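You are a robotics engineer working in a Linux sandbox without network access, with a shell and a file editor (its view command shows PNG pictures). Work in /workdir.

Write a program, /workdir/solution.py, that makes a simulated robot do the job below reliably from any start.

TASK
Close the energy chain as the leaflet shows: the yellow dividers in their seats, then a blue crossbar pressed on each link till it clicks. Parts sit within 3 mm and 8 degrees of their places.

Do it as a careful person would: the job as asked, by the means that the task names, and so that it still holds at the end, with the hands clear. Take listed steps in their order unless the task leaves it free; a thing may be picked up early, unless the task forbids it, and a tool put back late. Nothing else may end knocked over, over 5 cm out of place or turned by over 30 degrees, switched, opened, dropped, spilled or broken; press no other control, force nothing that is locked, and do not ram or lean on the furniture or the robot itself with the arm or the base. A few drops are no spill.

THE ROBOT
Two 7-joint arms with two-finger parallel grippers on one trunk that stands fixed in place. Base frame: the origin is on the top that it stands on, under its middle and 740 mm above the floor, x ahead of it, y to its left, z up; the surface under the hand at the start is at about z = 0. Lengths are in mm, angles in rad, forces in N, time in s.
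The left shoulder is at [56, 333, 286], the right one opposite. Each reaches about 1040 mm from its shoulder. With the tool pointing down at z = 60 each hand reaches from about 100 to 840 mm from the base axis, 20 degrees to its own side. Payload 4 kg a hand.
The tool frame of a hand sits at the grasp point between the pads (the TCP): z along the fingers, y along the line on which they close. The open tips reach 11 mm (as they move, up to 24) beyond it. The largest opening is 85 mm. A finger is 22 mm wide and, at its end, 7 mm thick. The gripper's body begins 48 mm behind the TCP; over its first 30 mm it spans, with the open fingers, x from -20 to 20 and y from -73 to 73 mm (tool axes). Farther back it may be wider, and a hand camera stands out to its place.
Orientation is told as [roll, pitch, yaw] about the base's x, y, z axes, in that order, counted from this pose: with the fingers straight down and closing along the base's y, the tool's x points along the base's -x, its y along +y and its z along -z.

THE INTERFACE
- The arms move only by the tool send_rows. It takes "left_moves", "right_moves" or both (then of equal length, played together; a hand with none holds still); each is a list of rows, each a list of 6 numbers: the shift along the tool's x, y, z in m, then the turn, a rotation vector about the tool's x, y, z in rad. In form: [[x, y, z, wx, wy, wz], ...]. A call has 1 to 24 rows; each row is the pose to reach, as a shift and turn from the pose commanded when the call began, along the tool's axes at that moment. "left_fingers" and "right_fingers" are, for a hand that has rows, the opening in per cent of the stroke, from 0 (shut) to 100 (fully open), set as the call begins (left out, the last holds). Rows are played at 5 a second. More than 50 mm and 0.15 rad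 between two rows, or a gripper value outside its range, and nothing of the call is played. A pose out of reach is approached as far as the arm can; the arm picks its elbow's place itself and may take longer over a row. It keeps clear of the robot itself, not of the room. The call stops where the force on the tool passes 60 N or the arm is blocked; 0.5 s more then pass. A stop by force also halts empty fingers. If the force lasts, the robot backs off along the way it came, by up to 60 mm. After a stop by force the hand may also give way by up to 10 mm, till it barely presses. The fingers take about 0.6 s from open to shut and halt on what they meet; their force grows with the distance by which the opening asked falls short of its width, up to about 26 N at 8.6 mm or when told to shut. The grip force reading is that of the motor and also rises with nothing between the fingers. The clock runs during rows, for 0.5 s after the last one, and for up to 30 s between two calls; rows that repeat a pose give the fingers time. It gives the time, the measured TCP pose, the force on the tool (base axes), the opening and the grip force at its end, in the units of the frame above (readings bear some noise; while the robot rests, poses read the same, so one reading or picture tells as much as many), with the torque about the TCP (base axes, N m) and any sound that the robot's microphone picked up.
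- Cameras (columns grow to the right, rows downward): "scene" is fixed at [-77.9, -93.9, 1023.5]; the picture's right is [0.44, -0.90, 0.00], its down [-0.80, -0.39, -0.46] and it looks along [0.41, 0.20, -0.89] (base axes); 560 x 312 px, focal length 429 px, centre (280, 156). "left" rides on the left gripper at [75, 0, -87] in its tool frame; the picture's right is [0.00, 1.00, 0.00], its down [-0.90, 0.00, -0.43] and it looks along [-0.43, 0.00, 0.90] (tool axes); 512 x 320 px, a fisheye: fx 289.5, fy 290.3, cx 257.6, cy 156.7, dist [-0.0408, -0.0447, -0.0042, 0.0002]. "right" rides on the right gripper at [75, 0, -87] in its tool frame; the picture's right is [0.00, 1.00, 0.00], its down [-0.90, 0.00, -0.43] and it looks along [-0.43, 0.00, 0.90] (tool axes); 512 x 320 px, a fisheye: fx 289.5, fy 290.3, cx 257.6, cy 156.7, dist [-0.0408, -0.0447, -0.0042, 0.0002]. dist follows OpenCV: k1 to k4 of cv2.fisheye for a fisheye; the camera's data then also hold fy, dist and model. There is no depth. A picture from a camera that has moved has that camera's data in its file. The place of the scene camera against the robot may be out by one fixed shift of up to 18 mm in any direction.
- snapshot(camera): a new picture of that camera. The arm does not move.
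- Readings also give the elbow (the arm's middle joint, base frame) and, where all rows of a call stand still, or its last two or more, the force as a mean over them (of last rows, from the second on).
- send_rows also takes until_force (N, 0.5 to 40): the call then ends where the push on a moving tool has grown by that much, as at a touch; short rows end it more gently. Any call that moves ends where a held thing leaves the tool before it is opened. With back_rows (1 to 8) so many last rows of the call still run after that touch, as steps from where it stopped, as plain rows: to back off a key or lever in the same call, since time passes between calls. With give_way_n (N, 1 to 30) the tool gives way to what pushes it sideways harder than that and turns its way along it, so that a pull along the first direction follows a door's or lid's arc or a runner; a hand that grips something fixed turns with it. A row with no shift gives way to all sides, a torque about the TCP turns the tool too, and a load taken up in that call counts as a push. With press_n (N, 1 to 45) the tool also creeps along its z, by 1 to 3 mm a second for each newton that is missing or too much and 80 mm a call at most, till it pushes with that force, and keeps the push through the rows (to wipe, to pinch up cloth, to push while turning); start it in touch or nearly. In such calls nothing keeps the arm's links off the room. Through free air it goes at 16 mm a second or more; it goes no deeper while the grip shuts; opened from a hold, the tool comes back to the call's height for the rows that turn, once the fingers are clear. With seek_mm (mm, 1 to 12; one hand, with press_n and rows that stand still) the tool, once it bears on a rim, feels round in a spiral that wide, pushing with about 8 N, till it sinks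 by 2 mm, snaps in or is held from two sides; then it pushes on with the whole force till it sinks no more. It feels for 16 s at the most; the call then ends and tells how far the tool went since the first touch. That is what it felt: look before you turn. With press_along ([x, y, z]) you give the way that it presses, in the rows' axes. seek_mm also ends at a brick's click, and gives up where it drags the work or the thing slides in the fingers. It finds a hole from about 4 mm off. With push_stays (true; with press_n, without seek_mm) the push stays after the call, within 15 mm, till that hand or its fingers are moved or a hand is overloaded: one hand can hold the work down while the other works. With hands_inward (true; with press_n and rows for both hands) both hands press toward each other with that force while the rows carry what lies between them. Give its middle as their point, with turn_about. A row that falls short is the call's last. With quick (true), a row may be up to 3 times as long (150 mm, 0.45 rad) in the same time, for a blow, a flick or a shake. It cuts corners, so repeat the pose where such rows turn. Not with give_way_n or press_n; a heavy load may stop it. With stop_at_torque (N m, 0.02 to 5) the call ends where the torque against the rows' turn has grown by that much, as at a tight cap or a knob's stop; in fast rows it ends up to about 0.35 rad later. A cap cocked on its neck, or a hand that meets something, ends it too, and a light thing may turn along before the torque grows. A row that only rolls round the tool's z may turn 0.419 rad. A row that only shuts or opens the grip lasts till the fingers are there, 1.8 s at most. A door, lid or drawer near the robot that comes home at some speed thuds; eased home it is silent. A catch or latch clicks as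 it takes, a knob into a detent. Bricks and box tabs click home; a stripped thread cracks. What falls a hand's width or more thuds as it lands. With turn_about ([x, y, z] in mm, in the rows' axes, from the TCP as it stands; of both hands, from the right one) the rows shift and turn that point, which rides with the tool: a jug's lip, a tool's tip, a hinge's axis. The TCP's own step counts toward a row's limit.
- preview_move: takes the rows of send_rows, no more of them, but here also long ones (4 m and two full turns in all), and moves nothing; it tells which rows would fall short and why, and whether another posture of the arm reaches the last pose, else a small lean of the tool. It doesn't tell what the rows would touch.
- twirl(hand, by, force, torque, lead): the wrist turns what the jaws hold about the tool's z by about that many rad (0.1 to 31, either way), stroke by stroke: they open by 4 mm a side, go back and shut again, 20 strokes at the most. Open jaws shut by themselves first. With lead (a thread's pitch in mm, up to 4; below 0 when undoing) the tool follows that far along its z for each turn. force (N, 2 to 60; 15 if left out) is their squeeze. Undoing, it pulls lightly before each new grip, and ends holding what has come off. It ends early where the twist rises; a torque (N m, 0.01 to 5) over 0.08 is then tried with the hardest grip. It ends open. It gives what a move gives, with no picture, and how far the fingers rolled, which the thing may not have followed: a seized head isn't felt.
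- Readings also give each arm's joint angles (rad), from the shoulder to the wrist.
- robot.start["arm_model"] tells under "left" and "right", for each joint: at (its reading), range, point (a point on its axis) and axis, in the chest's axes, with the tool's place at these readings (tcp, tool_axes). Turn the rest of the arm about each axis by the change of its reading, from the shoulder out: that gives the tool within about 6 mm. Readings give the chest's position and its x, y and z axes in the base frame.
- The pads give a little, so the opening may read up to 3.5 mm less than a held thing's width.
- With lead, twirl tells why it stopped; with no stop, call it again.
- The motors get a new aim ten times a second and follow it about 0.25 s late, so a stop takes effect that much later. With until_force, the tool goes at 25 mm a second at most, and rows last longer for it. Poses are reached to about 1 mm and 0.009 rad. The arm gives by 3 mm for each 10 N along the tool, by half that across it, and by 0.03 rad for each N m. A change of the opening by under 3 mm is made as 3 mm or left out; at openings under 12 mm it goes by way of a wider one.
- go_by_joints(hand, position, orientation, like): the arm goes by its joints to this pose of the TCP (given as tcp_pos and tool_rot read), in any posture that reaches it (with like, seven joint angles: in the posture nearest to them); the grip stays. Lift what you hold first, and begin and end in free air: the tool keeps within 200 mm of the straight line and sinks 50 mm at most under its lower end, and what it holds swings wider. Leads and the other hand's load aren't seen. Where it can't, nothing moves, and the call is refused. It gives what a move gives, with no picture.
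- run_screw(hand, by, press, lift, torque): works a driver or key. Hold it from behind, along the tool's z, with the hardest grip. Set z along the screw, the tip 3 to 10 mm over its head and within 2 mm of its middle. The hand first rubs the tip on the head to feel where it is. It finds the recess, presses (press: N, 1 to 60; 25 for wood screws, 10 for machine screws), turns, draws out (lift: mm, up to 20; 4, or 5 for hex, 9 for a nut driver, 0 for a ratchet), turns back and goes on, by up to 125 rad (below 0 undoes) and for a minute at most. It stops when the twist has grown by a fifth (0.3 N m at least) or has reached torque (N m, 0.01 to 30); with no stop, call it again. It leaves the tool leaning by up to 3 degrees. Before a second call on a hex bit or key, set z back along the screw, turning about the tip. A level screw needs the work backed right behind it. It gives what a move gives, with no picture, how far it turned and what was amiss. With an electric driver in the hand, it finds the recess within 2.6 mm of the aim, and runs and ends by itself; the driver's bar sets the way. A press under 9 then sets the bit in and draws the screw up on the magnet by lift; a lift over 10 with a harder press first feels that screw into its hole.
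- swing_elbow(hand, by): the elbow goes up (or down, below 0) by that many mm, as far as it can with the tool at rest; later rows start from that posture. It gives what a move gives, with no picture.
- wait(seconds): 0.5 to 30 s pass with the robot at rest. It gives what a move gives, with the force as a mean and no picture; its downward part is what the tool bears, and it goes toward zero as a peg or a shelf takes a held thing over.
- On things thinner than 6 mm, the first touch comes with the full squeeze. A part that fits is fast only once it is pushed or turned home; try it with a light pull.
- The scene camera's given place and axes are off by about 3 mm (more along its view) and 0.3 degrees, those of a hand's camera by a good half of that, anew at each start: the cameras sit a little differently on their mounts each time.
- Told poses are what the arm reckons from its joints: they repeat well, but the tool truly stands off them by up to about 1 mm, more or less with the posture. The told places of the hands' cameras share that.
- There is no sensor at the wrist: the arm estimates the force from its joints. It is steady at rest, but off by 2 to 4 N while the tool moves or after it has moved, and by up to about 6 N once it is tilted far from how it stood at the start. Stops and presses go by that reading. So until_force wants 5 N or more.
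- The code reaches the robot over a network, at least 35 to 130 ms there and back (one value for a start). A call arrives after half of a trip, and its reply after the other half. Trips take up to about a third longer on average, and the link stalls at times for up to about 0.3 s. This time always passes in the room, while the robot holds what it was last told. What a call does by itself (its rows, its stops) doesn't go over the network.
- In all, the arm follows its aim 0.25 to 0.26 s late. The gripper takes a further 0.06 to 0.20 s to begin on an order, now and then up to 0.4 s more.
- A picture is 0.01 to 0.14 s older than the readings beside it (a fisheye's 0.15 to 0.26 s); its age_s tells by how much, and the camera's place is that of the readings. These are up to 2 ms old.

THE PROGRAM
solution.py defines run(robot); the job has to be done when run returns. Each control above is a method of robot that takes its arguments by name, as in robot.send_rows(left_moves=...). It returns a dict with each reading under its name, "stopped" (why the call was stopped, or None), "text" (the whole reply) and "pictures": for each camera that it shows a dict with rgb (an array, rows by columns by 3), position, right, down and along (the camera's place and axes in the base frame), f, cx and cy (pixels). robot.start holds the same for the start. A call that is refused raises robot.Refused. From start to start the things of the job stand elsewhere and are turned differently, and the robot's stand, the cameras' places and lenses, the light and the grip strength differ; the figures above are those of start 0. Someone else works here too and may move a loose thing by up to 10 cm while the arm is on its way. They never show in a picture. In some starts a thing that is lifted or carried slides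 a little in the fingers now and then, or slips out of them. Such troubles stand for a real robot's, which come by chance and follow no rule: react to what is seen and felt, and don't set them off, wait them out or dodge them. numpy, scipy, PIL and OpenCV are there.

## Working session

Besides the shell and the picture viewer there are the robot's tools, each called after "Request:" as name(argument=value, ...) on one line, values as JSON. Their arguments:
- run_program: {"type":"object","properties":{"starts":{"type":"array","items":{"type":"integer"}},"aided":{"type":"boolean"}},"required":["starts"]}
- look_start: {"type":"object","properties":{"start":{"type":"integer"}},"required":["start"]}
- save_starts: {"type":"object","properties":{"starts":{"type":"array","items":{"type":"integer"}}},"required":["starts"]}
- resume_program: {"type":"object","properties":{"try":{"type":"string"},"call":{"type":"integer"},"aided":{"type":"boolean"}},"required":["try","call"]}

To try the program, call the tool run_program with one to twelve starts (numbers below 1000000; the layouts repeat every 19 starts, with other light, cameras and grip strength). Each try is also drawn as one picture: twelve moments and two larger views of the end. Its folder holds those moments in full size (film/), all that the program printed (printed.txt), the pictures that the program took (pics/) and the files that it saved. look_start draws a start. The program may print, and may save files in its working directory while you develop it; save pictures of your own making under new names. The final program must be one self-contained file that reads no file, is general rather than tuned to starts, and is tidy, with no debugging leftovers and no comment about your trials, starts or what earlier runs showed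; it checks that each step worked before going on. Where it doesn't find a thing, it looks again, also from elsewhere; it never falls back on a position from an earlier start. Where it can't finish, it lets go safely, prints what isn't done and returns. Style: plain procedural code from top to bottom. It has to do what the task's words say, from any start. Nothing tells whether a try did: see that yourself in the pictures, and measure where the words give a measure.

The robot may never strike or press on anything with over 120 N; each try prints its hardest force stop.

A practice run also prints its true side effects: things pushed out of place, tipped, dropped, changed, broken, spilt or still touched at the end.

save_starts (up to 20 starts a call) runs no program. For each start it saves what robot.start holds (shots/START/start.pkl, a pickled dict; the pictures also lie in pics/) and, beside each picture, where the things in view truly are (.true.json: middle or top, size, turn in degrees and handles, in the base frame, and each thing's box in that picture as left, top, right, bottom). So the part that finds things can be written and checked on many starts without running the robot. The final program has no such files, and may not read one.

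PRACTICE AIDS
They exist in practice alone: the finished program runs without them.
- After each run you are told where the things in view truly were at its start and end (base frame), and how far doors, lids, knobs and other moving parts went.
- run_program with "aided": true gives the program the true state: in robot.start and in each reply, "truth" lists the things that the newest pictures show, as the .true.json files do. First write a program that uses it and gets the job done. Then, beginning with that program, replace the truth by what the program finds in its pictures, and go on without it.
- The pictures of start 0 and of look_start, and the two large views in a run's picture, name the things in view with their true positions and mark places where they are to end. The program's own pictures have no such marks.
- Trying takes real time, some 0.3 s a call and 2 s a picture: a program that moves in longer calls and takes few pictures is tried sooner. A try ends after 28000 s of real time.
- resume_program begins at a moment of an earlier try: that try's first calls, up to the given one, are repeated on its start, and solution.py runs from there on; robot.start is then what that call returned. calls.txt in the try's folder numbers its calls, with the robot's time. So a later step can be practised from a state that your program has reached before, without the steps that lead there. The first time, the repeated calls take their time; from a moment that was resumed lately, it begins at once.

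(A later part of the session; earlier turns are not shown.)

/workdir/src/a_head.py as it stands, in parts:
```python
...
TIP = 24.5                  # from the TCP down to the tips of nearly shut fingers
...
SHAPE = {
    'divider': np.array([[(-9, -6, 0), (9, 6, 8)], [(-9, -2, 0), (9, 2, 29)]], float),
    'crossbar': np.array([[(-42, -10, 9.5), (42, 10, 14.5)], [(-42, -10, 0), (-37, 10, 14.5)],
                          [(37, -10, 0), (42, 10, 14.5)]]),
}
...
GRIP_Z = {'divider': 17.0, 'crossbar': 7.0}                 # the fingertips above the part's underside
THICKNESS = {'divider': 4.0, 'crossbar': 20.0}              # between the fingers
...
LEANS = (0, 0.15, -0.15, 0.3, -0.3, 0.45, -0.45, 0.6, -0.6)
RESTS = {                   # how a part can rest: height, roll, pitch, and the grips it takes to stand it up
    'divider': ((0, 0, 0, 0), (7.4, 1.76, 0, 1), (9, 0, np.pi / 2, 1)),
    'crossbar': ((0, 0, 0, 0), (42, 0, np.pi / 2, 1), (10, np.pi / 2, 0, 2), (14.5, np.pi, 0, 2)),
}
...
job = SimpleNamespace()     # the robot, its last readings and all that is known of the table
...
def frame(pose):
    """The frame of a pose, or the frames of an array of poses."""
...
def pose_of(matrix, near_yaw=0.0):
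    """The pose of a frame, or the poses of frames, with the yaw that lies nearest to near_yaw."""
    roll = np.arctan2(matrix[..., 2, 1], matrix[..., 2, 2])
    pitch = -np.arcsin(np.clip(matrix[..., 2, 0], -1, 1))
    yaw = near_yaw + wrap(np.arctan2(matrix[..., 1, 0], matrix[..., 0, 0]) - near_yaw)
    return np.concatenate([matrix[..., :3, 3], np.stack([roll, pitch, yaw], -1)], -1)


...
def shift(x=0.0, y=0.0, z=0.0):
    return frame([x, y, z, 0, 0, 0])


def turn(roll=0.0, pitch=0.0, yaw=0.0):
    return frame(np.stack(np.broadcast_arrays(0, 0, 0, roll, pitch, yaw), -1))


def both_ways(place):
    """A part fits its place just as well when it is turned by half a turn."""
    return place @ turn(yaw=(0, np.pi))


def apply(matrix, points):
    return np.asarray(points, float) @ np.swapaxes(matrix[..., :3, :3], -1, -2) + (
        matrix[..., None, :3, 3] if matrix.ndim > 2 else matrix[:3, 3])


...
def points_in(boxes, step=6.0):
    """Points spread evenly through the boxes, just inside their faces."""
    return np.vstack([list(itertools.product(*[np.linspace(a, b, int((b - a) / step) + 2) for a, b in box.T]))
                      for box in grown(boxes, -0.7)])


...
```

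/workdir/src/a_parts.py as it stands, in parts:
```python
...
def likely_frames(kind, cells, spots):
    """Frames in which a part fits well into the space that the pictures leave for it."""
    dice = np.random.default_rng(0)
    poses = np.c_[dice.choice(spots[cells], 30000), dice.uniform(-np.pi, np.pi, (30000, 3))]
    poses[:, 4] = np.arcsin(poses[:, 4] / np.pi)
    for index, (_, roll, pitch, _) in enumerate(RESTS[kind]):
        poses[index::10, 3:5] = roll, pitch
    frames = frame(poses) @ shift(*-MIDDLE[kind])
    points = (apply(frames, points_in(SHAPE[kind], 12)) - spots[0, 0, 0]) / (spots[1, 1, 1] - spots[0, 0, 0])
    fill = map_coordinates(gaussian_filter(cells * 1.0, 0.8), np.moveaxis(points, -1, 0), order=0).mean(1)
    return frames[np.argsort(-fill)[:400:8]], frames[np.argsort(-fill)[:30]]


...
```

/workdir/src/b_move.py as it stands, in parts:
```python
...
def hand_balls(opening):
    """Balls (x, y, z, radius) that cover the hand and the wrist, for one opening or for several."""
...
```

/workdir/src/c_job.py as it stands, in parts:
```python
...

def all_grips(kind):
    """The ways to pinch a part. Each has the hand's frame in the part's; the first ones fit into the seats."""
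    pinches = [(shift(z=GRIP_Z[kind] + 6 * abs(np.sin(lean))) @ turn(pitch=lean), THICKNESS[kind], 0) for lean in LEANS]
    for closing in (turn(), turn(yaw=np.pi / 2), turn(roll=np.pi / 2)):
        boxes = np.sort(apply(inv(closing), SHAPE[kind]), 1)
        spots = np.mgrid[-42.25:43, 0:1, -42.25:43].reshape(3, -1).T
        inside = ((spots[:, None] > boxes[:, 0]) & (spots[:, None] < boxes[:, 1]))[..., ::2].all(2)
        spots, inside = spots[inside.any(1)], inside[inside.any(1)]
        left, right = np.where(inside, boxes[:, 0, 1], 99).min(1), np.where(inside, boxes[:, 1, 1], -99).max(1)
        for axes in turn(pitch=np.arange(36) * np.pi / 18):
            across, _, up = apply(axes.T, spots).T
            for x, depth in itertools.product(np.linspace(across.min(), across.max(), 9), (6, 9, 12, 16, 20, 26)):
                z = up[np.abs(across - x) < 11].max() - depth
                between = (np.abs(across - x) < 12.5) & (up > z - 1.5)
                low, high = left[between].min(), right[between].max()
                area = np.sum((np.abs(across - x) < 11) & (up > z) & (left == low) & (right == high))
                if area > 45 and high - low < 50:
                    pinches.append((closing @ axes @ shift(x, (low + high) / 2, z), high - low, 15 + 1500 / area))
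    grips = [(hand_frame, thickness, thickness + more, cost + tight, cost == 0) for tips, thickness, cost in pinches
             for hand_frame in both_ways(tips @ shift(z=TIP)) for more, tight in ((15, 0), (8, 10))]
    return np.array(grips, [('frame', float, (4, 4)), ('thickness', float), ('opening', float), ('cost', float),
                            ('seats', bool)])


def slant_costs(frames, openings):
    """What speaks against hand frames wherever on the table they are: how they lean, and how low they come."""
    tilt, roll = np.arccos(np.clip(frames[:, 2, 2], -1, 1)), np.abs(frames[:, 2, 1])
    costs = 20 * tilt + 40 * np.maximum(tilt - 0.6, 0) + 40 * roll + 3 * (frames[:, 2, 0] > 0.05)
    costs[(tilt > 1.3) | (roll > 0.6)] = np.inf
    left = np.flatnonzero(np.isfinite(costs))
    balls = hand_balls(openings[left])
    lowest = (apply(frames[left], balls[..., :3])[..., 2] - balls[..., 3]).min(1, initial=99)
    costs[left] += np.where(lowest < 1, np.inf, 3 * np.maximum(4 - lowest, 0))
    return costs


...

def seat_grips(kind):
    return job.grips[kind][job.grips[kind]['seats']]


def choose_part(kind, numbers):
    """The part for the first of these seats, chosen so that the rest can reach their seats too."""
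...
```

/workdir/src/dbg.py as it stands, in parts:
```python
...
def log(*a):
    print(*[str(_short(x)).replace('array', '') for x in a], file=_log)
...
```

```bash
    costs = np.minimum((seating[:, :, None] + taking).min((1, 3)), np.minimum(taking.min((0, 2)), 300) + 150)
    for index, part in enumerate(parts):
        x, y, _ = np.abs(apply(inv(chain_frame()), middle_of(part)))
        costs[:, index] += 4 * max(y - 335, 0) + 100 * part.misfit
        costs[0, index] += norm(middle_of(part) - hand_pose(job.hand)[:3]) / 200 - 5000
        costs[0, index] += 300 * job.failures.count(id(part)) - 1000 * (x < 65 and y < 200)
    return parts[linear_sum_assignment(costs)[1][0]]


def table_places(kind, number):
    """Free places beside the chain, by way of resting, and the cost of going on from each to a seat."""
    spots = [shift(x, y) for x in (-165, -115, 115, 165) for y in range(-280, 211, 70)]
    spots = [spot for spot in chain_frame() @ spots
             if all(box_distance(apply(inv(part.frame), spot[:3, 3]), SHAPE[part.kind]) > SIZE[kind] + 15
                    for part in job.parts)]
    spots = (np.reshape(spots, (-1, 1, 4, 4)) @ turn(yaw=np.arange(8) * np.pi / 4)).reshape(-1, 4, 4)
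    grips = seat_grips(kind)[::2]
    onward = (taking_costs(kind, spots, grips) + seating_costs(kind, number, grips)[:, None]).min((0, 2))
    far = norm((spots - seat_frame(kind, number))[:, :2, 3], axis=1) / 20
    return [(spots @ lying, far + (np.minimum(onward, 190) if steps == 0 else 100 + 100 * steps))
            for height, roll, pitch, steps in RESTS[kind]
            for lying in both_ways(frame([0, 0, height, roll, pitch, 0]))[:1 + bool(steps)]]


def choose_grip(part, number):
    """The hand and the grip that take a part to its seat, or else to a better place on the table."""
    kind, grips = part.kind, seat_grips(part.kind)
    costs = taking_costs(kind, part.frame[None], grips)[:, 0] + seating_costs(kind, number, grips)
    if costs.min() > 150:
        grips = job.grips[kind]
        taking = taking_costs(kind, part.frame[None], grips)[:, 0]
        costs = np.pad(costs, ((0, 0), (0, len(grips) - costs.shape[1])), constant_values=np.inf)
        for places, onward in table_places(kind, number):
            openings = grips['thickness'] + LET_GO
            hopes = taking + slant_costs(places[0] @ grips['frame'], openings)
            for row, hand in enumerate(HANDS):
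                for index in np.argsort(hopes[row])[:24:4]:
                    if np.isfinite(hopes[row, index]):
                        setting = stance_costs(hand, places @ grips['frame'][index], openings[index])
                        costs[row, index] = min(costs[row, index], 60 + taking[row, index] + (setting + onward).min())
    costs[HANDS.index(job.hand)] -= 10
    row, index = np.unravel_index(costs.argmin(), costs.shape)
    log('grip', kind, pose_of(part.frame), HANDS[row], pose_of(grips['frame'][index]), grips[index][['thickness', 'opening', 'cost']], costs.min())
    return (HANDS[row], grips[index]) if np.isfinite(costs.min()) else (None, None)


# ---------------------------------------------------------------- handling the parts

def holding(grip):
    width = job.now[job.hand + '_gripper_width']
    return max(1.2, grip['thickness'] - 3.5) < width < grip['thickness'] + 2.5


def go_over(pose, opening=None):
    """Brings the hand above a pose to which it can then go down; notes the pose if it can't."""
    hand, over = job.hand, backed(pose, HOVER)
    if norm(over[:2] - hand_pose(hand)[:2]) < 15 and np.abs(over - hand_pose(hand))[3:].sum() < 0.3:
        return move(hand, over, opening=opening)
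    if travel(hand, over, opening, then=[line(over, pose)]):
        return True
    job.out_of_reach.append((hand, pose))
    return False


def look_again(part):
    """A closer view of a part from where the hand stands; None if it isn't as it was thought to be."""
    kind, middle, pic = part.kind, middle_of(part), take_picture(job.hand)
    forget([part])
    if part.sure:
        seen, _ = coverage(kind, SHAPE[kind], part.frame, [pic])
        find = fit_near(pic, kind, SHAPE[kind], part.frame[None], shift(*middle), (3, 3, 0, 0, 0, 0.05))
        finds = [find] if find is not None and find.misfit < 0.9 and find.cover > 0.8 else []
        finds = [part] if seen < 0.5 else finds
    else:
        finds = [find for find in note_parts(pic) if find.kind == kind and norm(middle_of(find) - middle) < 19]
    log('close look', kind, part.sure, [(pose_of(f.frame) - pose_of(part.frame), f.misfit, f.cover, f.seen) for f in finds])
    if not finds:
        return None
    forget(parts_near(kind, middle_of(finds[0]), 12))
    part.frame = min(both_ways(finds[0].frame), key=lambda place: angle_between(place, part.frame))
    part.misfit, part.doubt = finds[0].misfit, finds[0].doubt
    job.parts.append(part)
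    return part


def take(part, grip):
    """Looks at a part from close by, grips it and lifts it. Gives its frame in the hand, or None."""
    hand, kind = job.hand, part.kind
    pose = pose_for(hand, part.frame @ grip['frame'])
    for _ in range(3):
        if not go_over(pose, grip['opening']):
            return None
        if look_again(part) is None:
            find_again(kind, middle_of(part))
            return None
        aimed, pose = pose, pose_for(hand, part.frame @ grip['frame'])
        if np.isinf(stance_costs(hand, frame(pose[None]), grip['opening'])[0]):
            return None
        if norm(pose[:2] - aimed[:2]) < 6 and abs(wrap(pose[5] - aimed[5])) < 0.25:
            break
    move(hand, backed(pose, 25))
    move(hand, pose, 8, until_force=8)
    arrived = norm(hand_pose(hand)[:3] - pose[:3]) < 2.5
    if arrived:
        set_fingers(hand, 0)
    forget([part])
    if not (arrived and holding(grip)):
        log('MISSED', arrived, hand_pose(hand) - pose)
        job.out_of_reach.append((hand, pose))
        set_fingers(hand, grip['opening'])
        move(hand, backed(pose, HOVER))
        find_again(kind, middle_of(part))
        return None
    miss = pose_of(inv(frame(hand_pose(hand))) @ frame(pose))
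    move(hand, backed(pose, HOVER), 15)
    return frame(miss * (1, 0, 1, 0, 1, 0)) @ inv(grip['frame'])


def see_in_hand(pic, kind, held):
    """A part's frame in the hand, put right for how it has slid between the pads."""
    tips = pic.hand_frame @ shift(z=-TIP)
    slides = [(x, 0, z, 0, pitch, 0) for x in (0, -5, 5) for z in (0, -5) for pitch in (0, -0.2, 0.2)]
    starts = tips @ frame(slides) @ shift(z=TIP) @ held
    part = fit_near(pic, kind, SHAPE[kind], starts[:1], tips, (1, 0.3, 1, 0, 0.02, 0))
    if part is not None and (part.misfit > 0.6 or part.cover < 0.8):
        part = fit_near(pic, kind, SHAPE[kind], starts, tips, (3, 0.3, 3, 0, 0.1, 0))
    log('in hand', kind, part and (pose_of(inv(tips) @ part.frame @ inv(held) @ shift(z=-TIP)), part.misfit, part.cover, part.seen))
    return held if part is None or part.misfit > 0.6 or part.cover < 0.8 else inv(pic.hand_frame) @ part.frame


def set_down(kind, grip, held, place, into_seat):
    """Carries a held part over a place, looks, and lowers it by touch. Tells whether it stands there."""
    hand, on_chain = job.hand, inv(chain_frame()) @ place
    pose = pose_for(hand, place @ inv(held))
    if not go_over(pose):
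        return False
    for attempt in range(3):
        move(hand, backed(pose, GAP), 15)
        if not holding(grip):
            return False
        pic = take_picture(hand)
        chain = fit_chain(pic) if into_seat else None
        held[:] = see_in_hand(pic, kind, held)
        aimed, pose = pose, pose_for(hand, (chain_frame() if chain is None else chain) @ on_chain @ inv(held))
        if np.isinf(stance_costs(hand, frame(pose[None]), grip['thickness'])[0]):
            break
        move(hand, backed(pose, GAP - 4), 15)
        move(hand, backed(pose, -3), 3, until_force=8)
        log('short', hand_pose(hand)[2] - pose[2], hand_pose(hand)[:2] - pose[:2])
        if into_seat and hand_pose(hand)[2] - pose[2] > 2 and holding(grip):
            push(hand, 14, seek_mm=3 + attempt)
            log('SEEK short', hand_pose(hand)[2] - pose[2], hand_pose(hand)[:2] - pose[:2])
        if hand_pose(hand)[2] - pose[2] < (3.5 if into_seat else 7):
            return holding(grip)
    job.out_of_reach += [(hand, aimed), (hand, pose)]
    move(hand, backed(pose, HOVER), 15)
    return False


def carry(part, grip, held, number):
    """Sets a held part into its seat, or else on the table. Gives the place, and whether it is the seat."""
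    kind, opening = part.kind, grip['thickness'] + LET_GO
    points = apply(held, points_in(SHAPE[kind], 12))
    job.load = np.c_[points, np.ones(len(points))]
    for into_seat in (True, False)[not grip['seats']:]:
        options = [(both_ways(seat_frame(kind, number)), np.zeros(2))] if into_seat else table_places(kind, number)
        places, onward = (np.concatenate(column) for column in zip(*options))
        for _ in range(2 if into_seat else 8):
            costs = stance_costs(job.hand, places @ inv(held), opening) + onward
            if np.isinf(costs.min()) or not holding(grip):
                break
            log('place', into_seat, pose_of(places[costs.argmin()]), costs.min())
            if set_down(kind, grip, held, places[costs.argmin()], into_seat):
                return places[costs.argmin()], into_seat
    if holding(grip):
        back = pose_for(job.hand, part.frame @ inv(held))
        if travel(job.hand, backed(back, HOVER)):
            move(job.hand, backed(back, -3), 6, until_force=8)
    return None, False


def bring(part, hand, grip, number):
    """Moves a part on toward its seat, and sees where it has come to rest."""
    kind = part.kind
    use(hand)
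    held = take(part, grip)
    if held is None:
        return
    job.clicks = 0
    place, in_seat = carry(part, grip, held, number)
    job.load = np.zeros((0, 4))
    pose = hand_pose(hand)
    log('LOST' if not holding(grip) else 'release', kind, pose)
    set_fingers(hand, grip['thickness'] + LET_GO)
    move(hand, backed(pose, HOVER), 15)
    if in_seat and sits(take_picture(hand), kind, number):
        job.seated.add((kind, number))
    elif place is not None:
        find_again(kind, apply(place, MIDDLE[kind]))
    else:
        search(kind, pose)


def press_home(kind, number):
    """Presses on a seated part with the shut fingertips. Tells whether it is down, and a crossbar has clicked."""
    top = seat_frame(kind, number) @ shift(z=SHAPE[kind][..., 2].max())
    for x, force in ((0, PRESS[kind]), (0, 1.35 * PRESS[kind]), (30, PRESS[kind]), (-30, PRESS[kind])):
        frames = np.array([end @ turn(pitch=lean) @ shift(11 * np.sign(-lean), 0, TIP)
                           for end in both_ways(top @ shift(x)) for lean in LEANS])
        for _ in range(6):
            costs = np.array([stance_costs(hand, shift(z=5) @ frames, 0) + 100 * (hand != job.hand) for hand in HANDS])
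            costs += [15 * angle_between(option, frame(hand_pose(job.hand))) for option in frames]
            row, index = np.unravel_index(costs.argmin(), costs.shape)
            if np.isinf(costs.min()):
                return False
            use(HANDS[row])
            pose = pose_for(job.hand, frames[index])
            if go_over(raised(pose, 5), 0):
                break
        else:
            return False
        move(job.hand, raised(pose, 8))
        push(job.hand, force)
        proud = hand_pose(job.hand)[2] - pose[2]
        log('pressed', kind, proud, job.clicks)
        move(job.hand, raised(pose, HOVER))
        if abs(proud) > 2.5:
            return False
        if kind == 'divider' or job.clicks:
            return True
    return False


def fill(kind, number):
    """Brings a part into a seat and presses it home."""
    for _ in range(40):
        if (kind, number) in job.seated:
            if press_home(kind, number):
                return True
            job.seated.discard((kind, number))
            find_again(kind, apply(seat_frame(kind, number), MIDDLE[kind]))
        elif any(part.kind == kind for part in job.parts):
            part = choose_part(kind, [number] + [n for n in range(6) if n != number and (kind, n) not in job.seated])
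            hand, grip = choose_grip(part, number)
            if hand is None:
                job.failures.append(id(part))
            else:
                bring(part, hand, grip, number)
        elif not search(kind):
            break
    return False
E
cat > src/d_run.py <<'E'


def run(robot):
    job.robot, job.now, job.hand, job.clicks = robot, robot.start, 'right', 0
    job.leaflets, job.parts, job.out_of_reach, job.failures = [], [], [], []
    job.seated, job.calibrated, job.load = set(), set(), np.zeros((0, 4))
    job.grips = {kind: all_grips(kind) for kind in SHAPE}
    believe((320, 0, 0, 0))

    pics = survey()
    if not find_chain(pics):
        print('Not done: the chain was not found.')
        return
    job.leaflets = find_leaflets(pics)
    for pic in pics:
        pic.eye = eye_of(pic)
        note_parts(pic)
    log('chain', job.beliefs, [pose_of(l)[[0, 1, 5]] for l in job.leaflets])
    log(*['\n%s %s m%.2f c%.2f' % (p.kind, pose_of(p.frame)[[0, 1, 5]], p.misfit, p.cover) for p in job.parts])

    for kind in SEATS:
        for number in range(6):
            if not fill(kind, number):
                print(f'Not done: {kind} {number + 1} and all that follows it.')
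                return
    move(job.hand, raised(hand_pose(job.hand), 80))
    print('Done')
E
python3 - <<'E'
s=open('/workdir/src/a_head.py').read()
s=s.replace("job.doubt = {hand: np.diag(np.r_[5, 5, 0.4, 0.02, np.repeat([1.2, 0.003], 3)] ** 2) for hand in HANDS}","job.doubt = {hand: FIRST_DOUBT for hand in HANDS}")
s=s.replace("\n# The parts\n","FIRST_DOUBT = np.diag(np.r_[5, 5, 0.4, 0.02, np.repeat([1.2, 0.003], 3)] ** 2)      # see believe\n\n# The parts\n")
open('/workdir/src/a_head.py','w').write(s)
s=open('/workdir/src/dbg.py').read()
s=s.replace("if k not in ('robot', 'now')","if k not in ('robot', 'now', 'grips')").replace("linewidth=200)","linewidth=200, legacy='1.25')")
s=s.replace("def log(*a):\n    print(*[round(float(x), 2) if isinstance(x, (float, np.floating)) else x for x in a], file=_log)","""def _short(x):
    if isinstance(x, (float, np.floating)): return round(float(x), 2)
    if isinstance(x, (list, tuple)): return [_short(y) for y in x]
    return x
def log(*a):
    print(*[str(_short(x)).replace('array', '') for x in a], file=_log)""")
s=s.replace("'call', _Spy.calls)","'call', _Spy.calls, 'cpu', _time.process_time())")
open('/workdir/src/dbg.py','w').write(s)
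E
cat > mk.sh <<'E'
cd /workdir; cat src/a_head.py src/a_parts.py src/b_move.py src/c_job.py src/d_run.py src/dbg.py $1 > solution.py; python3 -m pyflakes solution.py 2>/dev/null | head; python3 -c "import ast;ast.parse(open('solution.py').read())"
E
sh mk.sh
cat > t3.py <<'E'
from lib import *
p=load('010_start4',7)
job.failures=[]; job.out_of_reach=[]; job.hand='right'
t=time.time(); job.grips={k:all_grips(k) for k in SHAPE}; print({k:len(v) for k,v in job.grips.items()},time.time()-t)
for q in job.parts: q.sure=False
job.now={'right_tcp_pos':[300,0,200],'right_tool_rot':[0,0,0],'right_joint angles':[0]*7}
t=time.time(); part=choose_part('divider',list(range(6))); print(pose_of(part.frame),time.time()-t)
t=time.time(); choose_grip(part,0); print(time.time()-t)
for kind in SHAPE:
  for r in RESTS[kind][1:]:
    part=SimpleNamespace(kind=kind,frame=frame([420,480,r[0],r[1],r[2],0.7]),misfit=.3,sure=True)
    job.parts.append(part)
    t=time.time(); h,g=choose_grip(part,0); print('   take',pose_of(part.frame@g['frame']),time.time()-t)
    opts=table_places(kind,0); pl,on=(np.concatenate(c) for c in zip(*opts)); c=stance_costs(h,pl@g['frame'],g['thickness']+9)+on
    print('   put',pose_of(pl[c.argmin()]),pose_of(pl[c.argmin()]@g['frame']),c.min(),len(pl))
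    job.parts.pop()
E
python3 t3.py
```

```text
{'divider': 15044, 'crossbar': 11924} 0.7392561435699463
[344.76  25.86  -0.21   0.    -0.     0.85] 0.5850338935852051
grip divider [344.76  25.86  -0.21   0.    -0.     0.85] left [ 0.   0.  41.5  0.  -0.   0. ] (4., 19., 0.) 10.568636107063234
0.10294079780578613
grip divider [420.   480.     7.4    1.76  -0.     0.7 ] left [ 0.   22.56  6.81  3.14  1.4  -1.57] (18., 33., 35.27) 312.0360407138728
   take [427.04 471.64  28.27   0.    -0.01   2.27] 1.9607994556427002
   put [194.88 565.79   7.19   1.76  -0.     2.35] [202.63 573.51  28.06   0.    -0.01  -2.36] 212.10805696121255 600
grip divider [420.   480.     9.    -0.46   1.57   0.46] left [-20.9    0.    37.78   0.    -0.87   0.  ] (4., 19., 30.62) 161.50428762659297
   take [448.9  504.34  29.9   -0.     0.7    0.7 ] 2.9420857429504395
   put [194.88 565.79  -0.21   0.    -0.    -2.36] [209.7  580.54  37.57   0.    -0.87  -2.36] 47.87178662663035 560
grip crossbar [420.   480.    42.    -0.46   1.57   0.46] left [-4.74  0.   25.36 -0.    1.05 -3.14] (20., 35., 30.96) 163.61577007536738
   take [439.4  496.34  46.74   0.    -0.52  -2.44] 4.533769607543945
   put [474.88 565.23  -0.21   0.    -0.    -0.79] [471.54 568.59  25.15  -0.     1.05   2.35] 57.98483065362956 392
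grip crossbar [420.   480.    10.     1.57   0.     0.7 ] right [-3.99 19.54 12.    1.57 -0.   -2.44] (5., 20., 20.81) 344.22882701623155
   take [424.68 468.25  29.54   0.     0.7   -2.44] 2.3390634059906006
   put [194.03 145.79  41.79   0.     1.57   1.57] [174.52 157.83  45.77   0.    -0.87  -0.  ] 251.5241016467761 392
grip crossbar [420.   480.    14.5    3.14  -0.     0.7 ] left [ 41.55   0.   -15.82   3.14   0.35  -3.14] (20., 35., 46.91) 384.84265877623403
   take [451.78 506.76  30.32   0.    -0.35  -2.44] 1.0555927753448486
   put [194.46 355.79  41.79   0.5   -1.57   1.06] [194.49 371.61  83.33   0.     1.22   1.57] 262.9985862196085 336
```

```bash
cd /workdir && cat > t4.py <<'E'
from lib import *
g=all_grips('divider')
flat=frame([0,0,7.4,1.76,0,0])
a=slant_costs(flat@g['frame'],g['opening']); b=slant_costs(g['frame'],g['thickness']+9)
print(np.isfinite(a).sum(),np.isfinite(b).sum(),np.isfinite(a+b).sum())
def low(F,o):
    balls=hand_balls(o); z=apply(F,balls[...,:3])[...,2]-balls[...,3]; return z.min(1),z.argmin(1)
la,ia=low(flat@g['frame'],g['opening']); lb,ib=low(g['frame'],g['thickness']+9)
m=np.minimum(la,lb)
for i in np.argsort(-m)[:16:2]:
    print(pose_of(flat@g['frame'][i])[2:5],la[i].round(1),hand_balls(0.)[ia[i]],pose_of(g['frame'][i])[2:5],lb[i].round(1),hand_balls(0.)[ib[i]],g[i]['cost'].round(),g[i]['thickness'],(a+b)[i])
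E
python3 t4.py
```

```text
56 2654 0
[20.48 -0.    1.06] -1.1 [ 11.    7.  -24.5   0. ] [24.43  0.   -0.7 ] -1.4 [-11.   -0.  -24.5   0. ] 54.0 18.0 inf
[22.55 -0.    0.89] -1.5 [ 11.    7.  -24.5   0. ] [25.7   0.   -0.87] 1.5 [-11.   -0.  -24.5   0. ] 47.0 18.0 inf
[19.43 -0.    1.06] -2.1 [ 11.    7.  -24.5   0. ] [28.66  0.   -0.7 ] 2.8 [-11.   -0.  -24.5   0. ] 53.0 18.0 inf
[22.55  0.   -0.89] -2.1 [-82.   0.  98.  23.] [25.7   0.    0.87] 1.5 [ 11.    0.  -24.5   0. ] 47.0 18.0 inf
[23.53  0.   -0.71] -2.2 [-11.   -0.  -24.5   0. ] [21.28  0.    1.05] -0.5 [ 11.    0.  -24.5   0. ] 40.0 18.0 inf
[21.66 -0.    0.89] -2.3 [ 11.    7.  -24.5   0. ] [29.84  0.   -0.87] 5.7 [-11.   -0.  -24.5   0. ] 46.0 18.0 inf
[22.77  0.   -0.71] -3.0 [-11.   -0.  -24.5   0. ] [25.28  0.    1.05] 3.5 [ 11.    0.  -24.5   0. ] 50.0 18.0 inf
[21.66  0.   -0.89] -3.0 [-82.   0.  98.  23.] [29.84  0.    0.87] 5.7 [ 11.    0.  -24.5   0. ] 46.0 18.0 inf
```

```bash
cd /workdir && python3 - <<'E'
s=open('src/c_job.py').read()
i=s.index('def all_grips('); j=s.index('def slant_costs(')
s=s[:i]+'''def make_grips(tips, thickness, costs, seats):
    """Grips for frames of the fingertips in the part's frame: each both ways round, opened wide and narrowly."""
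    grips = np.zeros((len(tips), 2, 2), [('frame', float, (4, 4)), ('thickness', float), ('opening', float),
                                         ('cost', float), ('seats', bool)])
    grips['frame'] = both_ways(tips[:, None] @ shift(z=TIP))[:, :, None]
    grips['thickness'] = np.reshape(thickness, (-1, 1, 1))
    grips['opening'] = grips['thickness'] + (15, 8)
    grips['cost'] = np.reshape(costs, (-1, 1, 1)) + (0, 10)
    grips['seats'] = seats
    return grips.ravel()


def seat_grips(kind):
    """The grips with which a part fits into its seat."""
    tips = frame([(0, 0, GRIP_Z[kind] + 6 * abs(np.sin(lean)), 0, lean, 0) for lean in LEANS])
    return make_grips(tips, THICKNESS[kind], 0, True)


def odd_grips(part, count=700):
    """Grips drawn at random for a part as it lies; the less of it the pads hold, the more they cost."""
    grips, floor = [], apply(part.frame, points_in(SHAPE[part.kind]))[:, 2].min()
    for closing in (turn(), turn(yaw=np.pi / 2), turn(roll=np.pi / 2)):
        boxes = np.sort(apply(inv(closing), SHAPE[part.kind]), 1)
        spots = np.mgrid[-42.25:43, 0:1, -42.25:43].reshape(3, -1).T
        inside = ((spots[:, None] > boxes[:, 0]) & (spots[:, None] < boxes[:, 1]))[..., ::2].all(2)
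        spots, inside = spots[inside.any(1)], inside[inside.any(1)]
        left, right = np.where(inside, boxes[:, 0, 1], 99).min(1), np.where(inside, boxes[:, 1, 1], -99).max(1)
        up = (part.frame @ closing)[2, :3]
        leans = job.dice.uniform(-1.2, 1.2, count)
        axes = turn(pitch=np.arctan2(up[0], up[2]) + leans)
        across, _, along = np.moveaxis(apply(inv(axes), spots), 2, 0)
        x = job.dice.uniform(across.min(1) - 4, across.max(1) + 4)
        off_middle = np.abs(across - x[:, None])
        z = np.where(off_middle < 11, along, -99).max(1) - job.dice.uniform(5, 28, count)
        height = (part.frame @ closing @ axes @ frame(np.c_[x, 0 * x, z, 0 * axes[:, 0, :3]]))[:, 2, 3]
        z += np.maximum(max(floor, 0.7) + 1.5 + 11 * np.abs(np.sin(leans)) - height, 0) / np.cos(leans)
        between = (off_middle < 12.5) & (along > z[:, None] - 1.5)
        low, high = np.where(between, left, 99).min(1), np.where(between, right, -99).max(1)
        area = np.sum((off_middle < 11) & (along > z[:, None]) & (left == low[:, None]) & (right == high[:, None]), 1)
        good = (area > 25) & (high - low < 50)
        tips = closing @ axes @ frame(np.c_[x, (low + high) / 2, z, 0 * axes[:, 0, :3]])
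        grips.append(make_grips(tips[good], (high - low)[good], 15 + 2000 / area[good], False))
    return np.concatenate(grips)


'''+s[j:]
s=s.replace('''def seat_grips(kind):
    return job.grips[kind][job.grips[kind]['seats']]


''','')
s=s.replace("        grips = job.grips[kind]\n","        grips = np.r_[grips, odd_grips(part)]\n")
s=s.replace('''    return [(spots @ lying, far + (np.minimum(onward, 190) if steps == 0 else 100 + 100 * steps))
            for height, roll, pitch, steps in RESTS[kind]
            for lying in both_ways(frame([0, 0, height, roll, pitch, 0]))[:1 + bool(steps)]]''','''    return [(spots @ lying, far + 150 * steps + (np.minimum(onward, 150) if steps < 1 else 100))
            for height, roll, pitch, steps in RESTS[kind]
            for lying in both_ways(frame([0, 0, height, roll, pitch, 0]))[:1 + bool(steps)]]''')
open('src/c_job.py','w').write(s)
s=open('src/a_head.py').read()
i=s.index('RESTS = {'); j=s.index('HOVER = ')
s=s[:i]+'''RESTS = {                   # how a part can be set down: height, roll, pitch, and how far it then is from standing
    'divider': ((0, 0, 0, 0), (1.8, 0.3, 0, 0.05), (2.7, 0, 0.3, 0.05), (7.4, 1.76, 0, 1), (9, 0, np.pi / 2, 1)),
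    'crossbar': ((0, 0, 0, 0), (8.4, 0, 0.2, 0.1), (42, 0, np.pi / 2, 1), (10, np.pi / 2, 0, 2), (14.5, np.pi, 0, 2)),
}
'''+s[j:]
open('src/a_head.py','w').write(s)
s=open('src/d_run.py').read()
s=s.replace("    job.grips = {kind: all_grips(kind) for kind in SHAPE}\n","    job.dice = np.random.default_rng(0)\n")
open('src/d_run.py','w').write(s)
s=open('src/a_parts.py').read()
s=s.replace('''    dice = np.random.default_rng(0)
    poses = np.c_[dice.choice(spots[cells], 30000), dice.uniform(-np.pi, np.pi, (30000, 3))]''','''    poses = np.c_[job.dice.choice(spots[cells], 30000), job.dice.uniform(-np.pi, np.pi, (30000, 3))]''')
open('src/a_parts.py','w').write(s)
s=open('t3.py').read()
s=s.replace("t=time.time(); job.grips={k:all_grips(k) for k in SHAPE}; print({k:len(v) for k,v in job.grips.items()},time.time()-t)","job.dice=np.random.default_rng(0)").replace("for r in RESTS[kind][1:]:","for r in [r for r in RESTS[kind] if r[3]>=1]:")
open('t3.py','w').write(s)
E
python3 t3.py
```

```text
[344.76  25.86  -0.21   0.    -0.     0.85] 0.6018595695495605
grip divider [344.76  25.86  -0.21   0.    -0.     0.85] left [ 0.   0.  41.5  0.  -0.   0. ] (4., 19., 0.) 10.568636107063234
0.09953975677490234
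grip divider [420.   480.     7.4    1.76  -0.     0.7 ] left [ 0.   25.09 15.85  0.    1.42  1.57] (18., 33., 79.52) 236.63980588420407
   take [433.07 464.48  29.06   0.    -0.34   2.27] 2.525768518447876
   put [474.74 495.23   1.59   0.3   -0.     0.78] [461.13 508.89  24.14   0.     1.12   2.35] 74.2322237463224 1080
grip divider [420.   480.     9.    -0.46   1.57   0.46] left [-23.24   0.    32.44   0.    -0.83   0.  ] (4., 19., 33.35) 156.30152848103256
   take [444.81 500.9   32.24  -0.     0.74   0.7 ] 4.929488897323608
   put [194.88 565.79   2.49   0.     0.3   -2.36] [203.83 574.7   40.34   0.    -0.53  -2.36] 37.643894813645545 1008
grip crossbar [420.   480.    42.    -0.46   1.57   0.46] left [-27.64   0.    21.33  -0.     0.94  -3.14] (20., 35., 28.89) 154.7272971178322
   take [436.31 493.74  69.64   0.    -0.63  -2.44] 4.547300577163696
   put [474.88 565.23   8.19   0.     0.2   -0.  ] [452.03 565.27  34.58  -0.     0.74   3.14] 47.55508886334606 504
grip crossbar [420.   480.    10.     1.57   0.     0.7 ] right [-7.46 19.87 12.    1.57 -0.   -2.45] (5., 20., 22.97) 394.58906296077475
   take [422.02 466.02  29.87   0.     0.69  -2.44] 2.7721357345581055
   put [194.03 145.79  41.79   0.     1.57   1.57] [174.19 157.83  49.25   0.    -0.88  -0.  ] 302.1555586496911 504
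grip crossbar [420.   480.    14.5    3.14  -0.     0.7 ] left [ 46.78   0.   -14.29   3.14  -0.56   0.  ] (20., 35., 55.) 442.5101287983112
   take [455.78 510.14  28.79  -0.     0.56   0.7 ] 1.7359333038330078
   put [194.46 355.79  41.79   0.5   -1.57  -1.29] [204.54 345.67  88.56  -0.    -1.01   2.35] 298.5237800718873 432
```

```bash
cd /workdir && sh mk.sh && cat > sum.sh <<'E'
# sh sum.sh RUN [pattern]
grep -v '^   [#\[]' /workdir/runs/$1/log.txt | grep -Ev "^(divider|crossbar) |^(short|sits|pressed|release|place True|in hand|close look|calibrated|chain|grip)${2}" | cut -c1-210
E
```

```text
(no output)
```

Request:
run_program(starts=[3,4,5,9])

```text
start 3: the program ran to its end; ended at 389 s after 291 calls; force stops 0; side effects: none; picture: runs/011_start3/film.png
truly, at the start (base frame, mm): chain divider middle [133.0, 124.0, 15.0], turned 47.0 degrees; chain divider middle [440.0, -9.0, 15.0], turned 33.0 degrees; chain divider middle [415.0, 400.0, 15.0], turned -23.0 degrees; chain divider middle [245.0, -193.0, 15.0], turned 149.0 degrees; chain divider middle [129.0, 166.0, 15.0], turned -143.0 degrees; chain divider middle [66.0, -61.0, 15.0], turned -78.0 degrees; crossbar middle [286.0, 373.0, 8.0], turned 165.0 degrees; crossbar middle [403.0, 269.0, 8.0], turned 54.0 degrees; crossbar middle [421.0, 165.0, 8.0], turned -117.0 degrees; crossbar middle [397.0, 63.0, 8.0], turned 68.0 degrees; crossbar middle [384.0, -88.0, 8.0], turned 5.0 degrees; crossbar middle [426.0, -177.0, 8.0], turned 107.0 degrees; energy chain leaflet middle [580.0, 114.0, 133.0], turned -90.0 degrees; cone dish middle [460.0, 526.0, 11.0], turned -90.0 degrees; tension spring middle [385.0, -255.0, 12.0], turned -90.0 degrees; tension spring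 middle [330.0, -255.0, 12.0], turned -90.0 degrees
truly, at the end (base frame, mm): chain divider middle [247.0, 243.0, 28.0], turned 90.0 degrees; chain divider middle [247.0, 132.0, 28.0], turned 90.0 degrees; chain divider middle [274.0, 133.0, 28.0], turned -90.0 degrees; chain divider middle [246.0, 23.0, 28.0], turned 90.0 degrees; chain divider middle [273.0, 243.0, 28.0], turned -90.0 degrees; chain divider middle [273.0, 22.0, 28.0], turned -90.0 degrees; crossbar middle [260.0, -32.0, 43.0], turned -90.0 degrees; crossbar middle [260.0, 187.0, 43.0], turned 90.0 degrees; crossbar middle [260.0, 133.0, 43.0], turned -90.0 degrees; crossbar middle [260.0, 78.0, 43.0], turned 90.0 degrees; crossbar middle [260.0, 23.0, 43.0], turned 90.0 degrees; crossbar middle [260.0, 243.0, 43.0], turned 90.0 degrees; spacer bush middle [260.0, -255.0, 8.0], turned -90.0 degrees; spacer bush middle [205.0, -255.0, 8.0], turned -90.0 degrees; tension spring middle [330.0, -255.0, 12.0], turned -90.0 degrees; steel tension disc middle [353.0, -409.0, 38.0], turned -90.0 degrees
Done

start 4: the program ran to its end; ended at 798 s after 532 calls; force stops 0; side effects: none; picture: runs/011_start4/film.png
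truly, at the start (base frame, mm): chain divider middle [143.0, 314.0, 15.0], turned -61.0 degrees; chain divider middle [410.0, 176.0, 15.0], turned 61.0 degrees; chain divider middle [410.0, 607.0, 15.0], turned -37.0 degrees; chain divider middle [415.0, 249.0, 15.0], turned -151.0 degrees; chain divider middle [180.0, 612.0, 15.0], turned -115.0 degrees; chain divider middle [346.0, 26.0, 15.0], turned 50.0 degrees; crossbar middle [113.0, 545.0, 8.0], turned 116.0 degrees; crossbar middle [468.0, 397.0, 8.0], turned 11.0 degrees; crossbar middle [190.0, 487.0, 8.0], turned -169.0 degrees; crossbar middle [465.0, 303.0, 8.0], turned -82.0 degrees; crossbar middle [97.0, 226.0, 8.0], turned -94.0 degrees; crossbar middle [407.0, 62.0, 8.0], turned 165.0 degrees; tension spring middle [380.0, -5.0, 12.0], turned -90.0 degrees; tension spring middle [435.0, -5.0, 12.0], turned -90.0 degrees; tension spring middle [380.0, -60.0, 12.0], turned -90.0 degrees; spacer bush middle [310.0, -5.0, 8.0], turned -90.0 degrees
truly, at the end (base frame, mm): chain divider middle [296.0, 383.0, 28.0], turned -90.0 degrees; chain divider middle [323.0, 272.0, 28.0], turned 90.0 degrees; chain divider middle [297.0, 493.0, 28.0], turned 90.0 degrees; chain divider middle [323.0, 493.0, 28.0], turned -90.0 degrees; chain divider middle [323.0, 383.0, 28.0], turned 90.0 degrees; chain divider middle [297.0, 273.0, 28.0], turned 90.0 degrees; crossbar middle [310.0, 328.0, 43.0], turned -90.0 degrees; crossbar middle [310.0, 383.0, 43.0], turned 90.0 degrees; crossbar middle [310.0, 438.0, 43.0], turned 90.0 degrees; crossbar middle [310.0, 493.0, 43.0], turned -90.0 degrees; crossbar middle [310.0, 218.0, 43.0], turned -90.0 degrees; crossbar middle [310.0, 273.0, 43.0], turned 90.0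 degrees; spacer bush middle [310.0, -5.0, 8.0], turned -90.0 degrees; spacer bush middle [255.0, -5.0, 8.0], turned -90.0 degrees; tension spring middle [380.0, -5.0, 12.0], turned -90.0 degrees; tension spring middle [435.0, -5.0, 12.0], turned -90.0 degrees
Done

start 5: the program ran to its end; ended at 401 s after 289 calls; force stops 0; side effects: none; picture: runs/011_start5/film.png
truly, at the start (base frame, mm): chain divider middle [92.0, 256.0, 15.0], turned 137.0 degrees; chain divider middle [101.0, 3.0, 15.0], turned -5.0 degrees; chain divider middle [144.0, 34.0, 15.0], turned 106.0 degrees; chain divider middle [238.0, -152.0, 15.0], turned 73.0 degrees; chain divider middle [410.0, 201.0, 15.0], turned 1.0 degrees; chain divider middle [456.0, 74.0, 15.0], turned 28.0 degrees; crossbar middle [400.0, 253.0, 8.0], turned -87.0 degrees; crossbar middle [100.0, 110.0, 8.0], turned -116.0 degrees; crossbar middle [397.0, 142.0, 8.0], turned 89.0 degrees; crossbar middle [301.0, 359.0, 8.0], turned -144.0 degrees; crossbar middle [394.0, 308.0, 8.0], turned -83.0 degrees; crossbar middle [387.0, 50.0, 8.0], turned -40.0 degrees; thumb nut middle [425.0, 633.0, 10.0], turned -90.0 degrees; cone dish middle [460.0, 526.0, 11.0], turned -90.0 degrees; energy chain leaflet middle [579.0, 105.0, 133.0], turned -90.0 degrees; cone dish middle [325.0, 526.0, 11.0], turned -90.0 degrees
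truly, at the end (base frame, mm): chain divider middle [273.0, 132.0, 28.0], turned -90.0 degrees; chain divider middle [246.0, 242.0, 28.0], turned -91.0 degrees; chain divider middle [273.0, 242.0, 28.0], turned 90.0 degrees; chain divider middle [247.0, 22.0, 28.0], turned 90.0 degrees; chain divider middle [247.0, 133.0, 28.0], turned 90.0 degrees; chain divider middle [273.0, 23.0, 28.0], turned 90.0 degrees; crossbar middle [260.0, 77.0, 43.0], turned -90.0 degrees; crossbar middle [260.0, 22.0, 43.0], turned 90.0 degrees; crossbar middle [260.0, 132.0, 43.0], turned 90.0 degrees; crossbar middle [260.0, 187.0, 43.0], turned -90.0 degrees; crossbar middle [260.0, -33.0, 43.0], turned -90.0 degrees; crossbar middle [260.0, 242.0, 43.0], turned 90.0 degrees; spacer bush middle [260.0, -255.0, 8.0], turned -90.0 degrees; spacer bush middle [205.0, -255.0, 8.0], turned -90.0 degrees; tension spring middle [330.0, -255.0, 12.0], turned -90.0 degrees; tension spring middle [385.0, -255.0, 12.0], turned -90.0 degrees
Done

start 9: the program ran to its end; ended at 1811 s after 1172 calls; force stops 0; side effects: none; picture: runs/011_start9/film.png
truly, at the start (base frame, mm): chain divider middle [343.0, 268.0, 15.0], turned -105.0 degrees; chain divider middle [78.0, -39.0, 15.0], turned -27.0 degrees; chain divider middle [166.0, 291.0, 15.0], turned -73.0 degrees; chain divider middle [240.0, -86.0, 15.0], turned 124.0 degrees; chain divider middle [408.0, 246.0, 15.0], turned 140.0 degrees; chain divider middle [177.0, 162.0, 15.0], turned 104.0 degrees; crossbar middle [441.0, 362.0, 8.0], turned 37.0 degrees; crossbar middle [367.0, 390.0, 8.0], turned -178.0 degrees; crossbar middle [415.0, 148.0, 8.0], turned -49.0 degrees; crossbar middle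 [114.0, 29.0, 8.0], turned -140.0 degrees; crossbar middle [307.0, -108.0, 8.0], turned -40.0 degrees; crossbar middle [413.0, 53.0, 8.0], turned 101.0 degrees; energy chain leaflet middle [574.0, 69.0, 133.0], turned -91.0 degrees; cone dish middle [460.0, 576.0, 11.0], turned -90.0 degrees; cone dish middle [325.0, 576.0, 11.0], turned -90.0 degrees; thumb nut middle [425.0, 683.0, 10.0], turned -90.0 degrees
truly, at the end (base frame, mm): chain divider middle [145.0, 171.0, 5.0], turned 0.0 degrees; chain divider middle [273.0, 73.0, 28.0], turned 90.0 degrees; chain divider middle [273.0, 292.0, 28.0], turned -90.0 degrees; chain divider middle [247.0, 183.0, 28.0], turned 90.0 degrees; chain divider middle [274.0, 183.0, 28.0], turned 90.0 degrees; chain divider middle [247.0, 293.0, 28.0], turned 90.0 degrees; crossbar middle [441.0, 362.0, 8.0], turned 37.0 degrees; crossbar middle [367.0, 390.0, 8.0], turned -178.0 degrees; crossbar middle [415.0, 148.0, 8.0], turned -49.0 degrees; crossbar middle [94.0, 104.0, 8.0], turned -147.0 degrees; crossbar middle [307.0, -108.0, 8.0], turned -40.0 degrees; crossbar middle [413.0, 53.0, 8.0], turned 101.0 degrees; thread guide bar middle [170.0, 868.0, 18.0], turned -90.0 degrees; cone dish middle [190.0, 576.0, 11.0], turned -90.0 degrees; bar rest middle [170.0, 868.0, 7.0], turned -90.0 degrees; thread stand foot middle [300.0, 868.0, 58.0], turned -90.0 degrees
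Not done: divider 6 and all that follows it.
```

```bash
cd /workdir && grep -v '^   [#\[]' runs/011_start9/log.txt | grep -Ev "^(divider|crossbar) " | grep -n '' | grep -E 'LOST|MISSED|lying|search|grip|place False|preview|in hand' | cut -c1-200 | awk 'NR>8' | head -60
```

```text
24:in hand divider [([ 0.23, -0.04,  0.42, -0.  , -0.  ,  0.  ]), 0.16, 1.0, 0.24]
29:grip divider [407.7  246.81  -0.22   0.     0.01  -0.71] right [ 0.   0.  41.5  0.  -0.   0. ] (4., 19., 0.) -1.97
32:in hand divider [([-0.08, -0.35,  0.28, -0.  ,  0.  ,  0.  ]), 0.15, 1.0, 0.26]
37:grip divider [238.46 -83.39  -0.25   0.    -0.     2.12] right [ 0.    0.   41.5   0.   -0.   -3.14] (4., 19., 0.) -2.75
40:in hand divider [([ 0.02, -0.25,  0.31,  0.  , -0.  ,  0.  ]), 0.12, 1.0, 0.26]
45:grip divider [ 76.3  -36.04  -0.25   0.    -0.     2.72] right [-17.56   0.    39.97   0.    -0.28   0.  ] (4., 19., 40.) 137.87
47:place False [145.28  85.93   2.32   0.     0.3   -1.57] 20.79
48:in hand divider None
51:lying divider 281 [145.36  93.06  10.71] [([145.55,  92.8 ,   0.4 ,   0.02,   0.  ,  -1.57]), 0.34, 0.98, 1.0]
52:grip divider [145.55  92.8    0.4    0.02   0.    -1.57] right [ 0.   0.  41.5  0.  -0.   0. ] (4., 19., 0.) -2.77
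55:in hand divider [([ 0.1 , -0.2 , -0.53, -0.  , -0.02,  0.  ]), 0.13, 1.0, 0.24]
60:grip divider [ 385.29 -260.09   -0.25    0.     -0.      1.75] right [ 0.    0.   41.5   0.   -0.   -3.14] (4., 19., 0.) -2.01
62:lying divider 225 [ 385.59 -258.73   11.11] [([ 386.6 , -260.67,    1.03,   -0.13,    0.06,    1.76]), 1.64, 0.85, 1.0]
63:grip divider [359.49 287.68   7.1    1.8    0.04   1.4 ] right [ 0.   22.3   4.7   3.14  1.33 -1.57] (18., 33., 45.3) 377.32
65:place False [145.21  85.99   7.04   1.76  -0.    -3.14] 266.39
66:in hand divider [([ 0.33, -0.06, -2.46, -0.  ,  0.01,  0.  ]), 0.13, 1.0, 0.57]
69:lying divider 431 [144.88  99.19   6.73] [([145.82,  86.67,   6.66,   1.79,  -0.03,   3.12]), 0.46, 1.0, 1.0]
70:grip divider [145.82  86.67   6.66   1.79  -0.03   3.12] right [ 0.   22.17  5.81  3.14  1.39 -1.57] (18., 33., 41.67) 374.53
72:place False [145.21  85.99   7.04   1.76  -0.    -3.14] 264.68
73:in hand divider [([ 1.12, -0.22, -1.8 , -0.  ,  0.02,  0.  ]), 0.12, 1.0, 0.55]
76:lying divider 414 [144.19  99.39   6.84] [([145.07,  87.37,   6.87,  -1.78,   0.06,  -0.02]), 0.48, 1.0, 1.0]
77:grip divider [145.07  87.37   6.87  -1.78   0.06  -0.02] right [ -0.   -21.44   5.09  -3.14   1.37   1.57] (18., 26., 52.4) 395.13
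79:place False [145.21  85.99   7.04  -1.76  -0.     0.  ] 265.53
80:in hand divider [([ 1.05,  0.32, -1.83,  0.  ,  0.04,  0.  ]), 0.24, 1.0, 0.55]
83:lying divider 397 [144.05  99.95   6.69] [([144.64,  87.87,   6.58,  -1.78,   0.05,  -0.02]), 0.41, 1.0, 1.0]
84:grip divider [144.64  87.87   6.58  -1.78   0.05  -0.02] right [ -0.   -22.58   9.75  -3.14   1.36   1.57] (18., 33., 45.3) 385.07
86:place False [145.21  85.99   7.04  -1.76  -0.     0.  ] 268.48
87:in hand divider [([ 1.35,  0.03, -1.22,  0.  ,  0.01,  0.  ]), 0.14, 1.0, 0.55]
90:lying divider 412 [143.91  99.72   6.66] [([144.53,  87.96,   6.83,   1.8 ,  -0.02,   3.13]), 0.4, 1.0, 1.0]
91:grip divider [144.53  87.96   6.83   1.8   -0.02   3.13] right [ 0.   22.5   8.37  3.14  1.37 -1.57] (18., 33., 41.67) 374.4
93:place False [145.21  85.99   7.04   1.76  -0.    -3.14] 265.38
94:in hand divider [([ 0.78, -0.13, -1.53, -0.  ,  0.01,  0.  ]), 0.05, 1.0, 0.55]
97:lying divider 399 [144.13  99.89   6.85] [([144.79,  87.9 ,   6.6 ,   1.77,  -0.06,   3.12]), 0.44, 1.0, 1.0]
98:grip divider [144.79  87.9    6.6    1.77  -0.06   3.12] right [ 0.   21.55 -2.43  3.14  1.35 -1.57] (18., 33., 58.48) 384.63
100:MISSED False [ 1.61  0.65  7.83 -0.   -0.   -0.  ]
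101:lying divider 411 [143.61  99.78   6.75] [([144.76,  87.72,   6.21,  -1.77,   0.06,  -0.02]), 0.47, 1.0, 1.0]
102:grip divider [144.76  87.72   6.21  -1.77   0.06  -0.02] right [ -0.   -22.2    5.68  -3.14   1.39   1.57] (18., 26., 53.99) 390.97
104:place False [145.2  155.99   7.04  -1.76  -0.     0.  ] 264.83
105:in hand divider [([ 0.86,  0.36, -0.92,  0.  ,  0.  ,  0.  ]), 0.23, 1.0, 0.6]
108:lying divider 362 [144.19 168.66   5.9 ] [([144.87, 157.03,   6.81,   1.79,  -0.04,   3.12]), 0.38, 1.0, 1.0]
109:grip divider [144.87 157.03   6.81   1.79  -0.04   3.12] right [ 0.   21.91  5.89  3.14  1.37 -1.57] (18., 33., 40.97) 377.35
111:place False [145.2  155.99   7.04   1.76  -0.    -3.14] 264.56
112:in hand divider [([ 1.07,  0.32, -1.84,  0.  ,  0.02,  0.  ]), 0.19, 1.0, 0.55]
115:lying divider 365 [144.06 169.13   6.12] [([144.58, 157.47,   7.25,   1.8 ,  -0.02,   3.14]), 0.4, 1.0, 1.0]
116:grip divider [144.58 157.47   7.25   1.8   -0.02   3.14] right [ 0.   22.22  8.16  3.14  1.37 -1.57] (18., 33., 40.97) 373.9
118:place False [145.21  85.99   7.04   1.76  -0.    -3.14] 263.8
119:in hand divider [([ 1.53,  0.11, -1.89, -0.  ,  0.02,  0.  ]), 0.13, 1.0, 0.55]
122:lying divider 390 [144.    99.01   6.53] [([144.8 ,  86.94,   6.36,   1.77,  -0.04,   3.13]), 0.43, 1.0, 1.0]
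123:grip divider [144.8   86.94   6.36   1.77  -0.04   3.13] right [ 0.   22.53  7.22  3.14  1.4  -1.57] (18., 33., 41.32) 377.34
125:place False [145.2  155.99   7.04   1.76  -0.    -3.14] 263.14
126:in hand divider [([ 0.73,  0.03, -1.18, -0.  , -0.01,  0.  ]), 0.25, 1.0, 0.55]
129:lying divider 353 [144.23 169.38   6.02] [([145.  , 157.5 ,   6.97,   1.8 ,  -0.02,   3.13]), 0.34, 1.0, 1.0]
130:grip divider [145.   157.5    6.97   1.8   -0.02   3.13] right [ 0.   22.01  5.84  3.14  1.38 -1.57] (18., 33., 41.67) 373.06
132:place False [145.2  155.99   7.04   1.76  -0.    -3.14] 265.67
133:in hand divider [([ 0.85,  0.01, -1.64, -0.  ,  0.03,  0.  ]), 0.11, 1.0, 0.55]
136:lying divider 371 [144.26 168.59   6.01] [([145.15, 156.98,   6.95,  -1.79,   0.02,  -0.02]), 0.35, 1.0, 1.0]
137:grip divider [145.15 156.98   6.95  -1.79   0.02  -0.02] right [ -0.   -21.74   5.64  -3.14   1.37   1.57] (18., 33., 42.4) 377.43
139:place False [145.2  155.99   7.04  -1.76  -0.     0.  ] 271.8
140:in hand divider [([ 0.94, -0.27, -2.35, -0.  ,  0.04,  0.  ]), 0.21, 1.0, 0.55]
143:lying divider 368 [144.21 168.67   6.04] [([145.18, 157.16,   7.  ,   1.8 ,  -0.02,   3.14]), 0.37, 1.0, 1.0]
```

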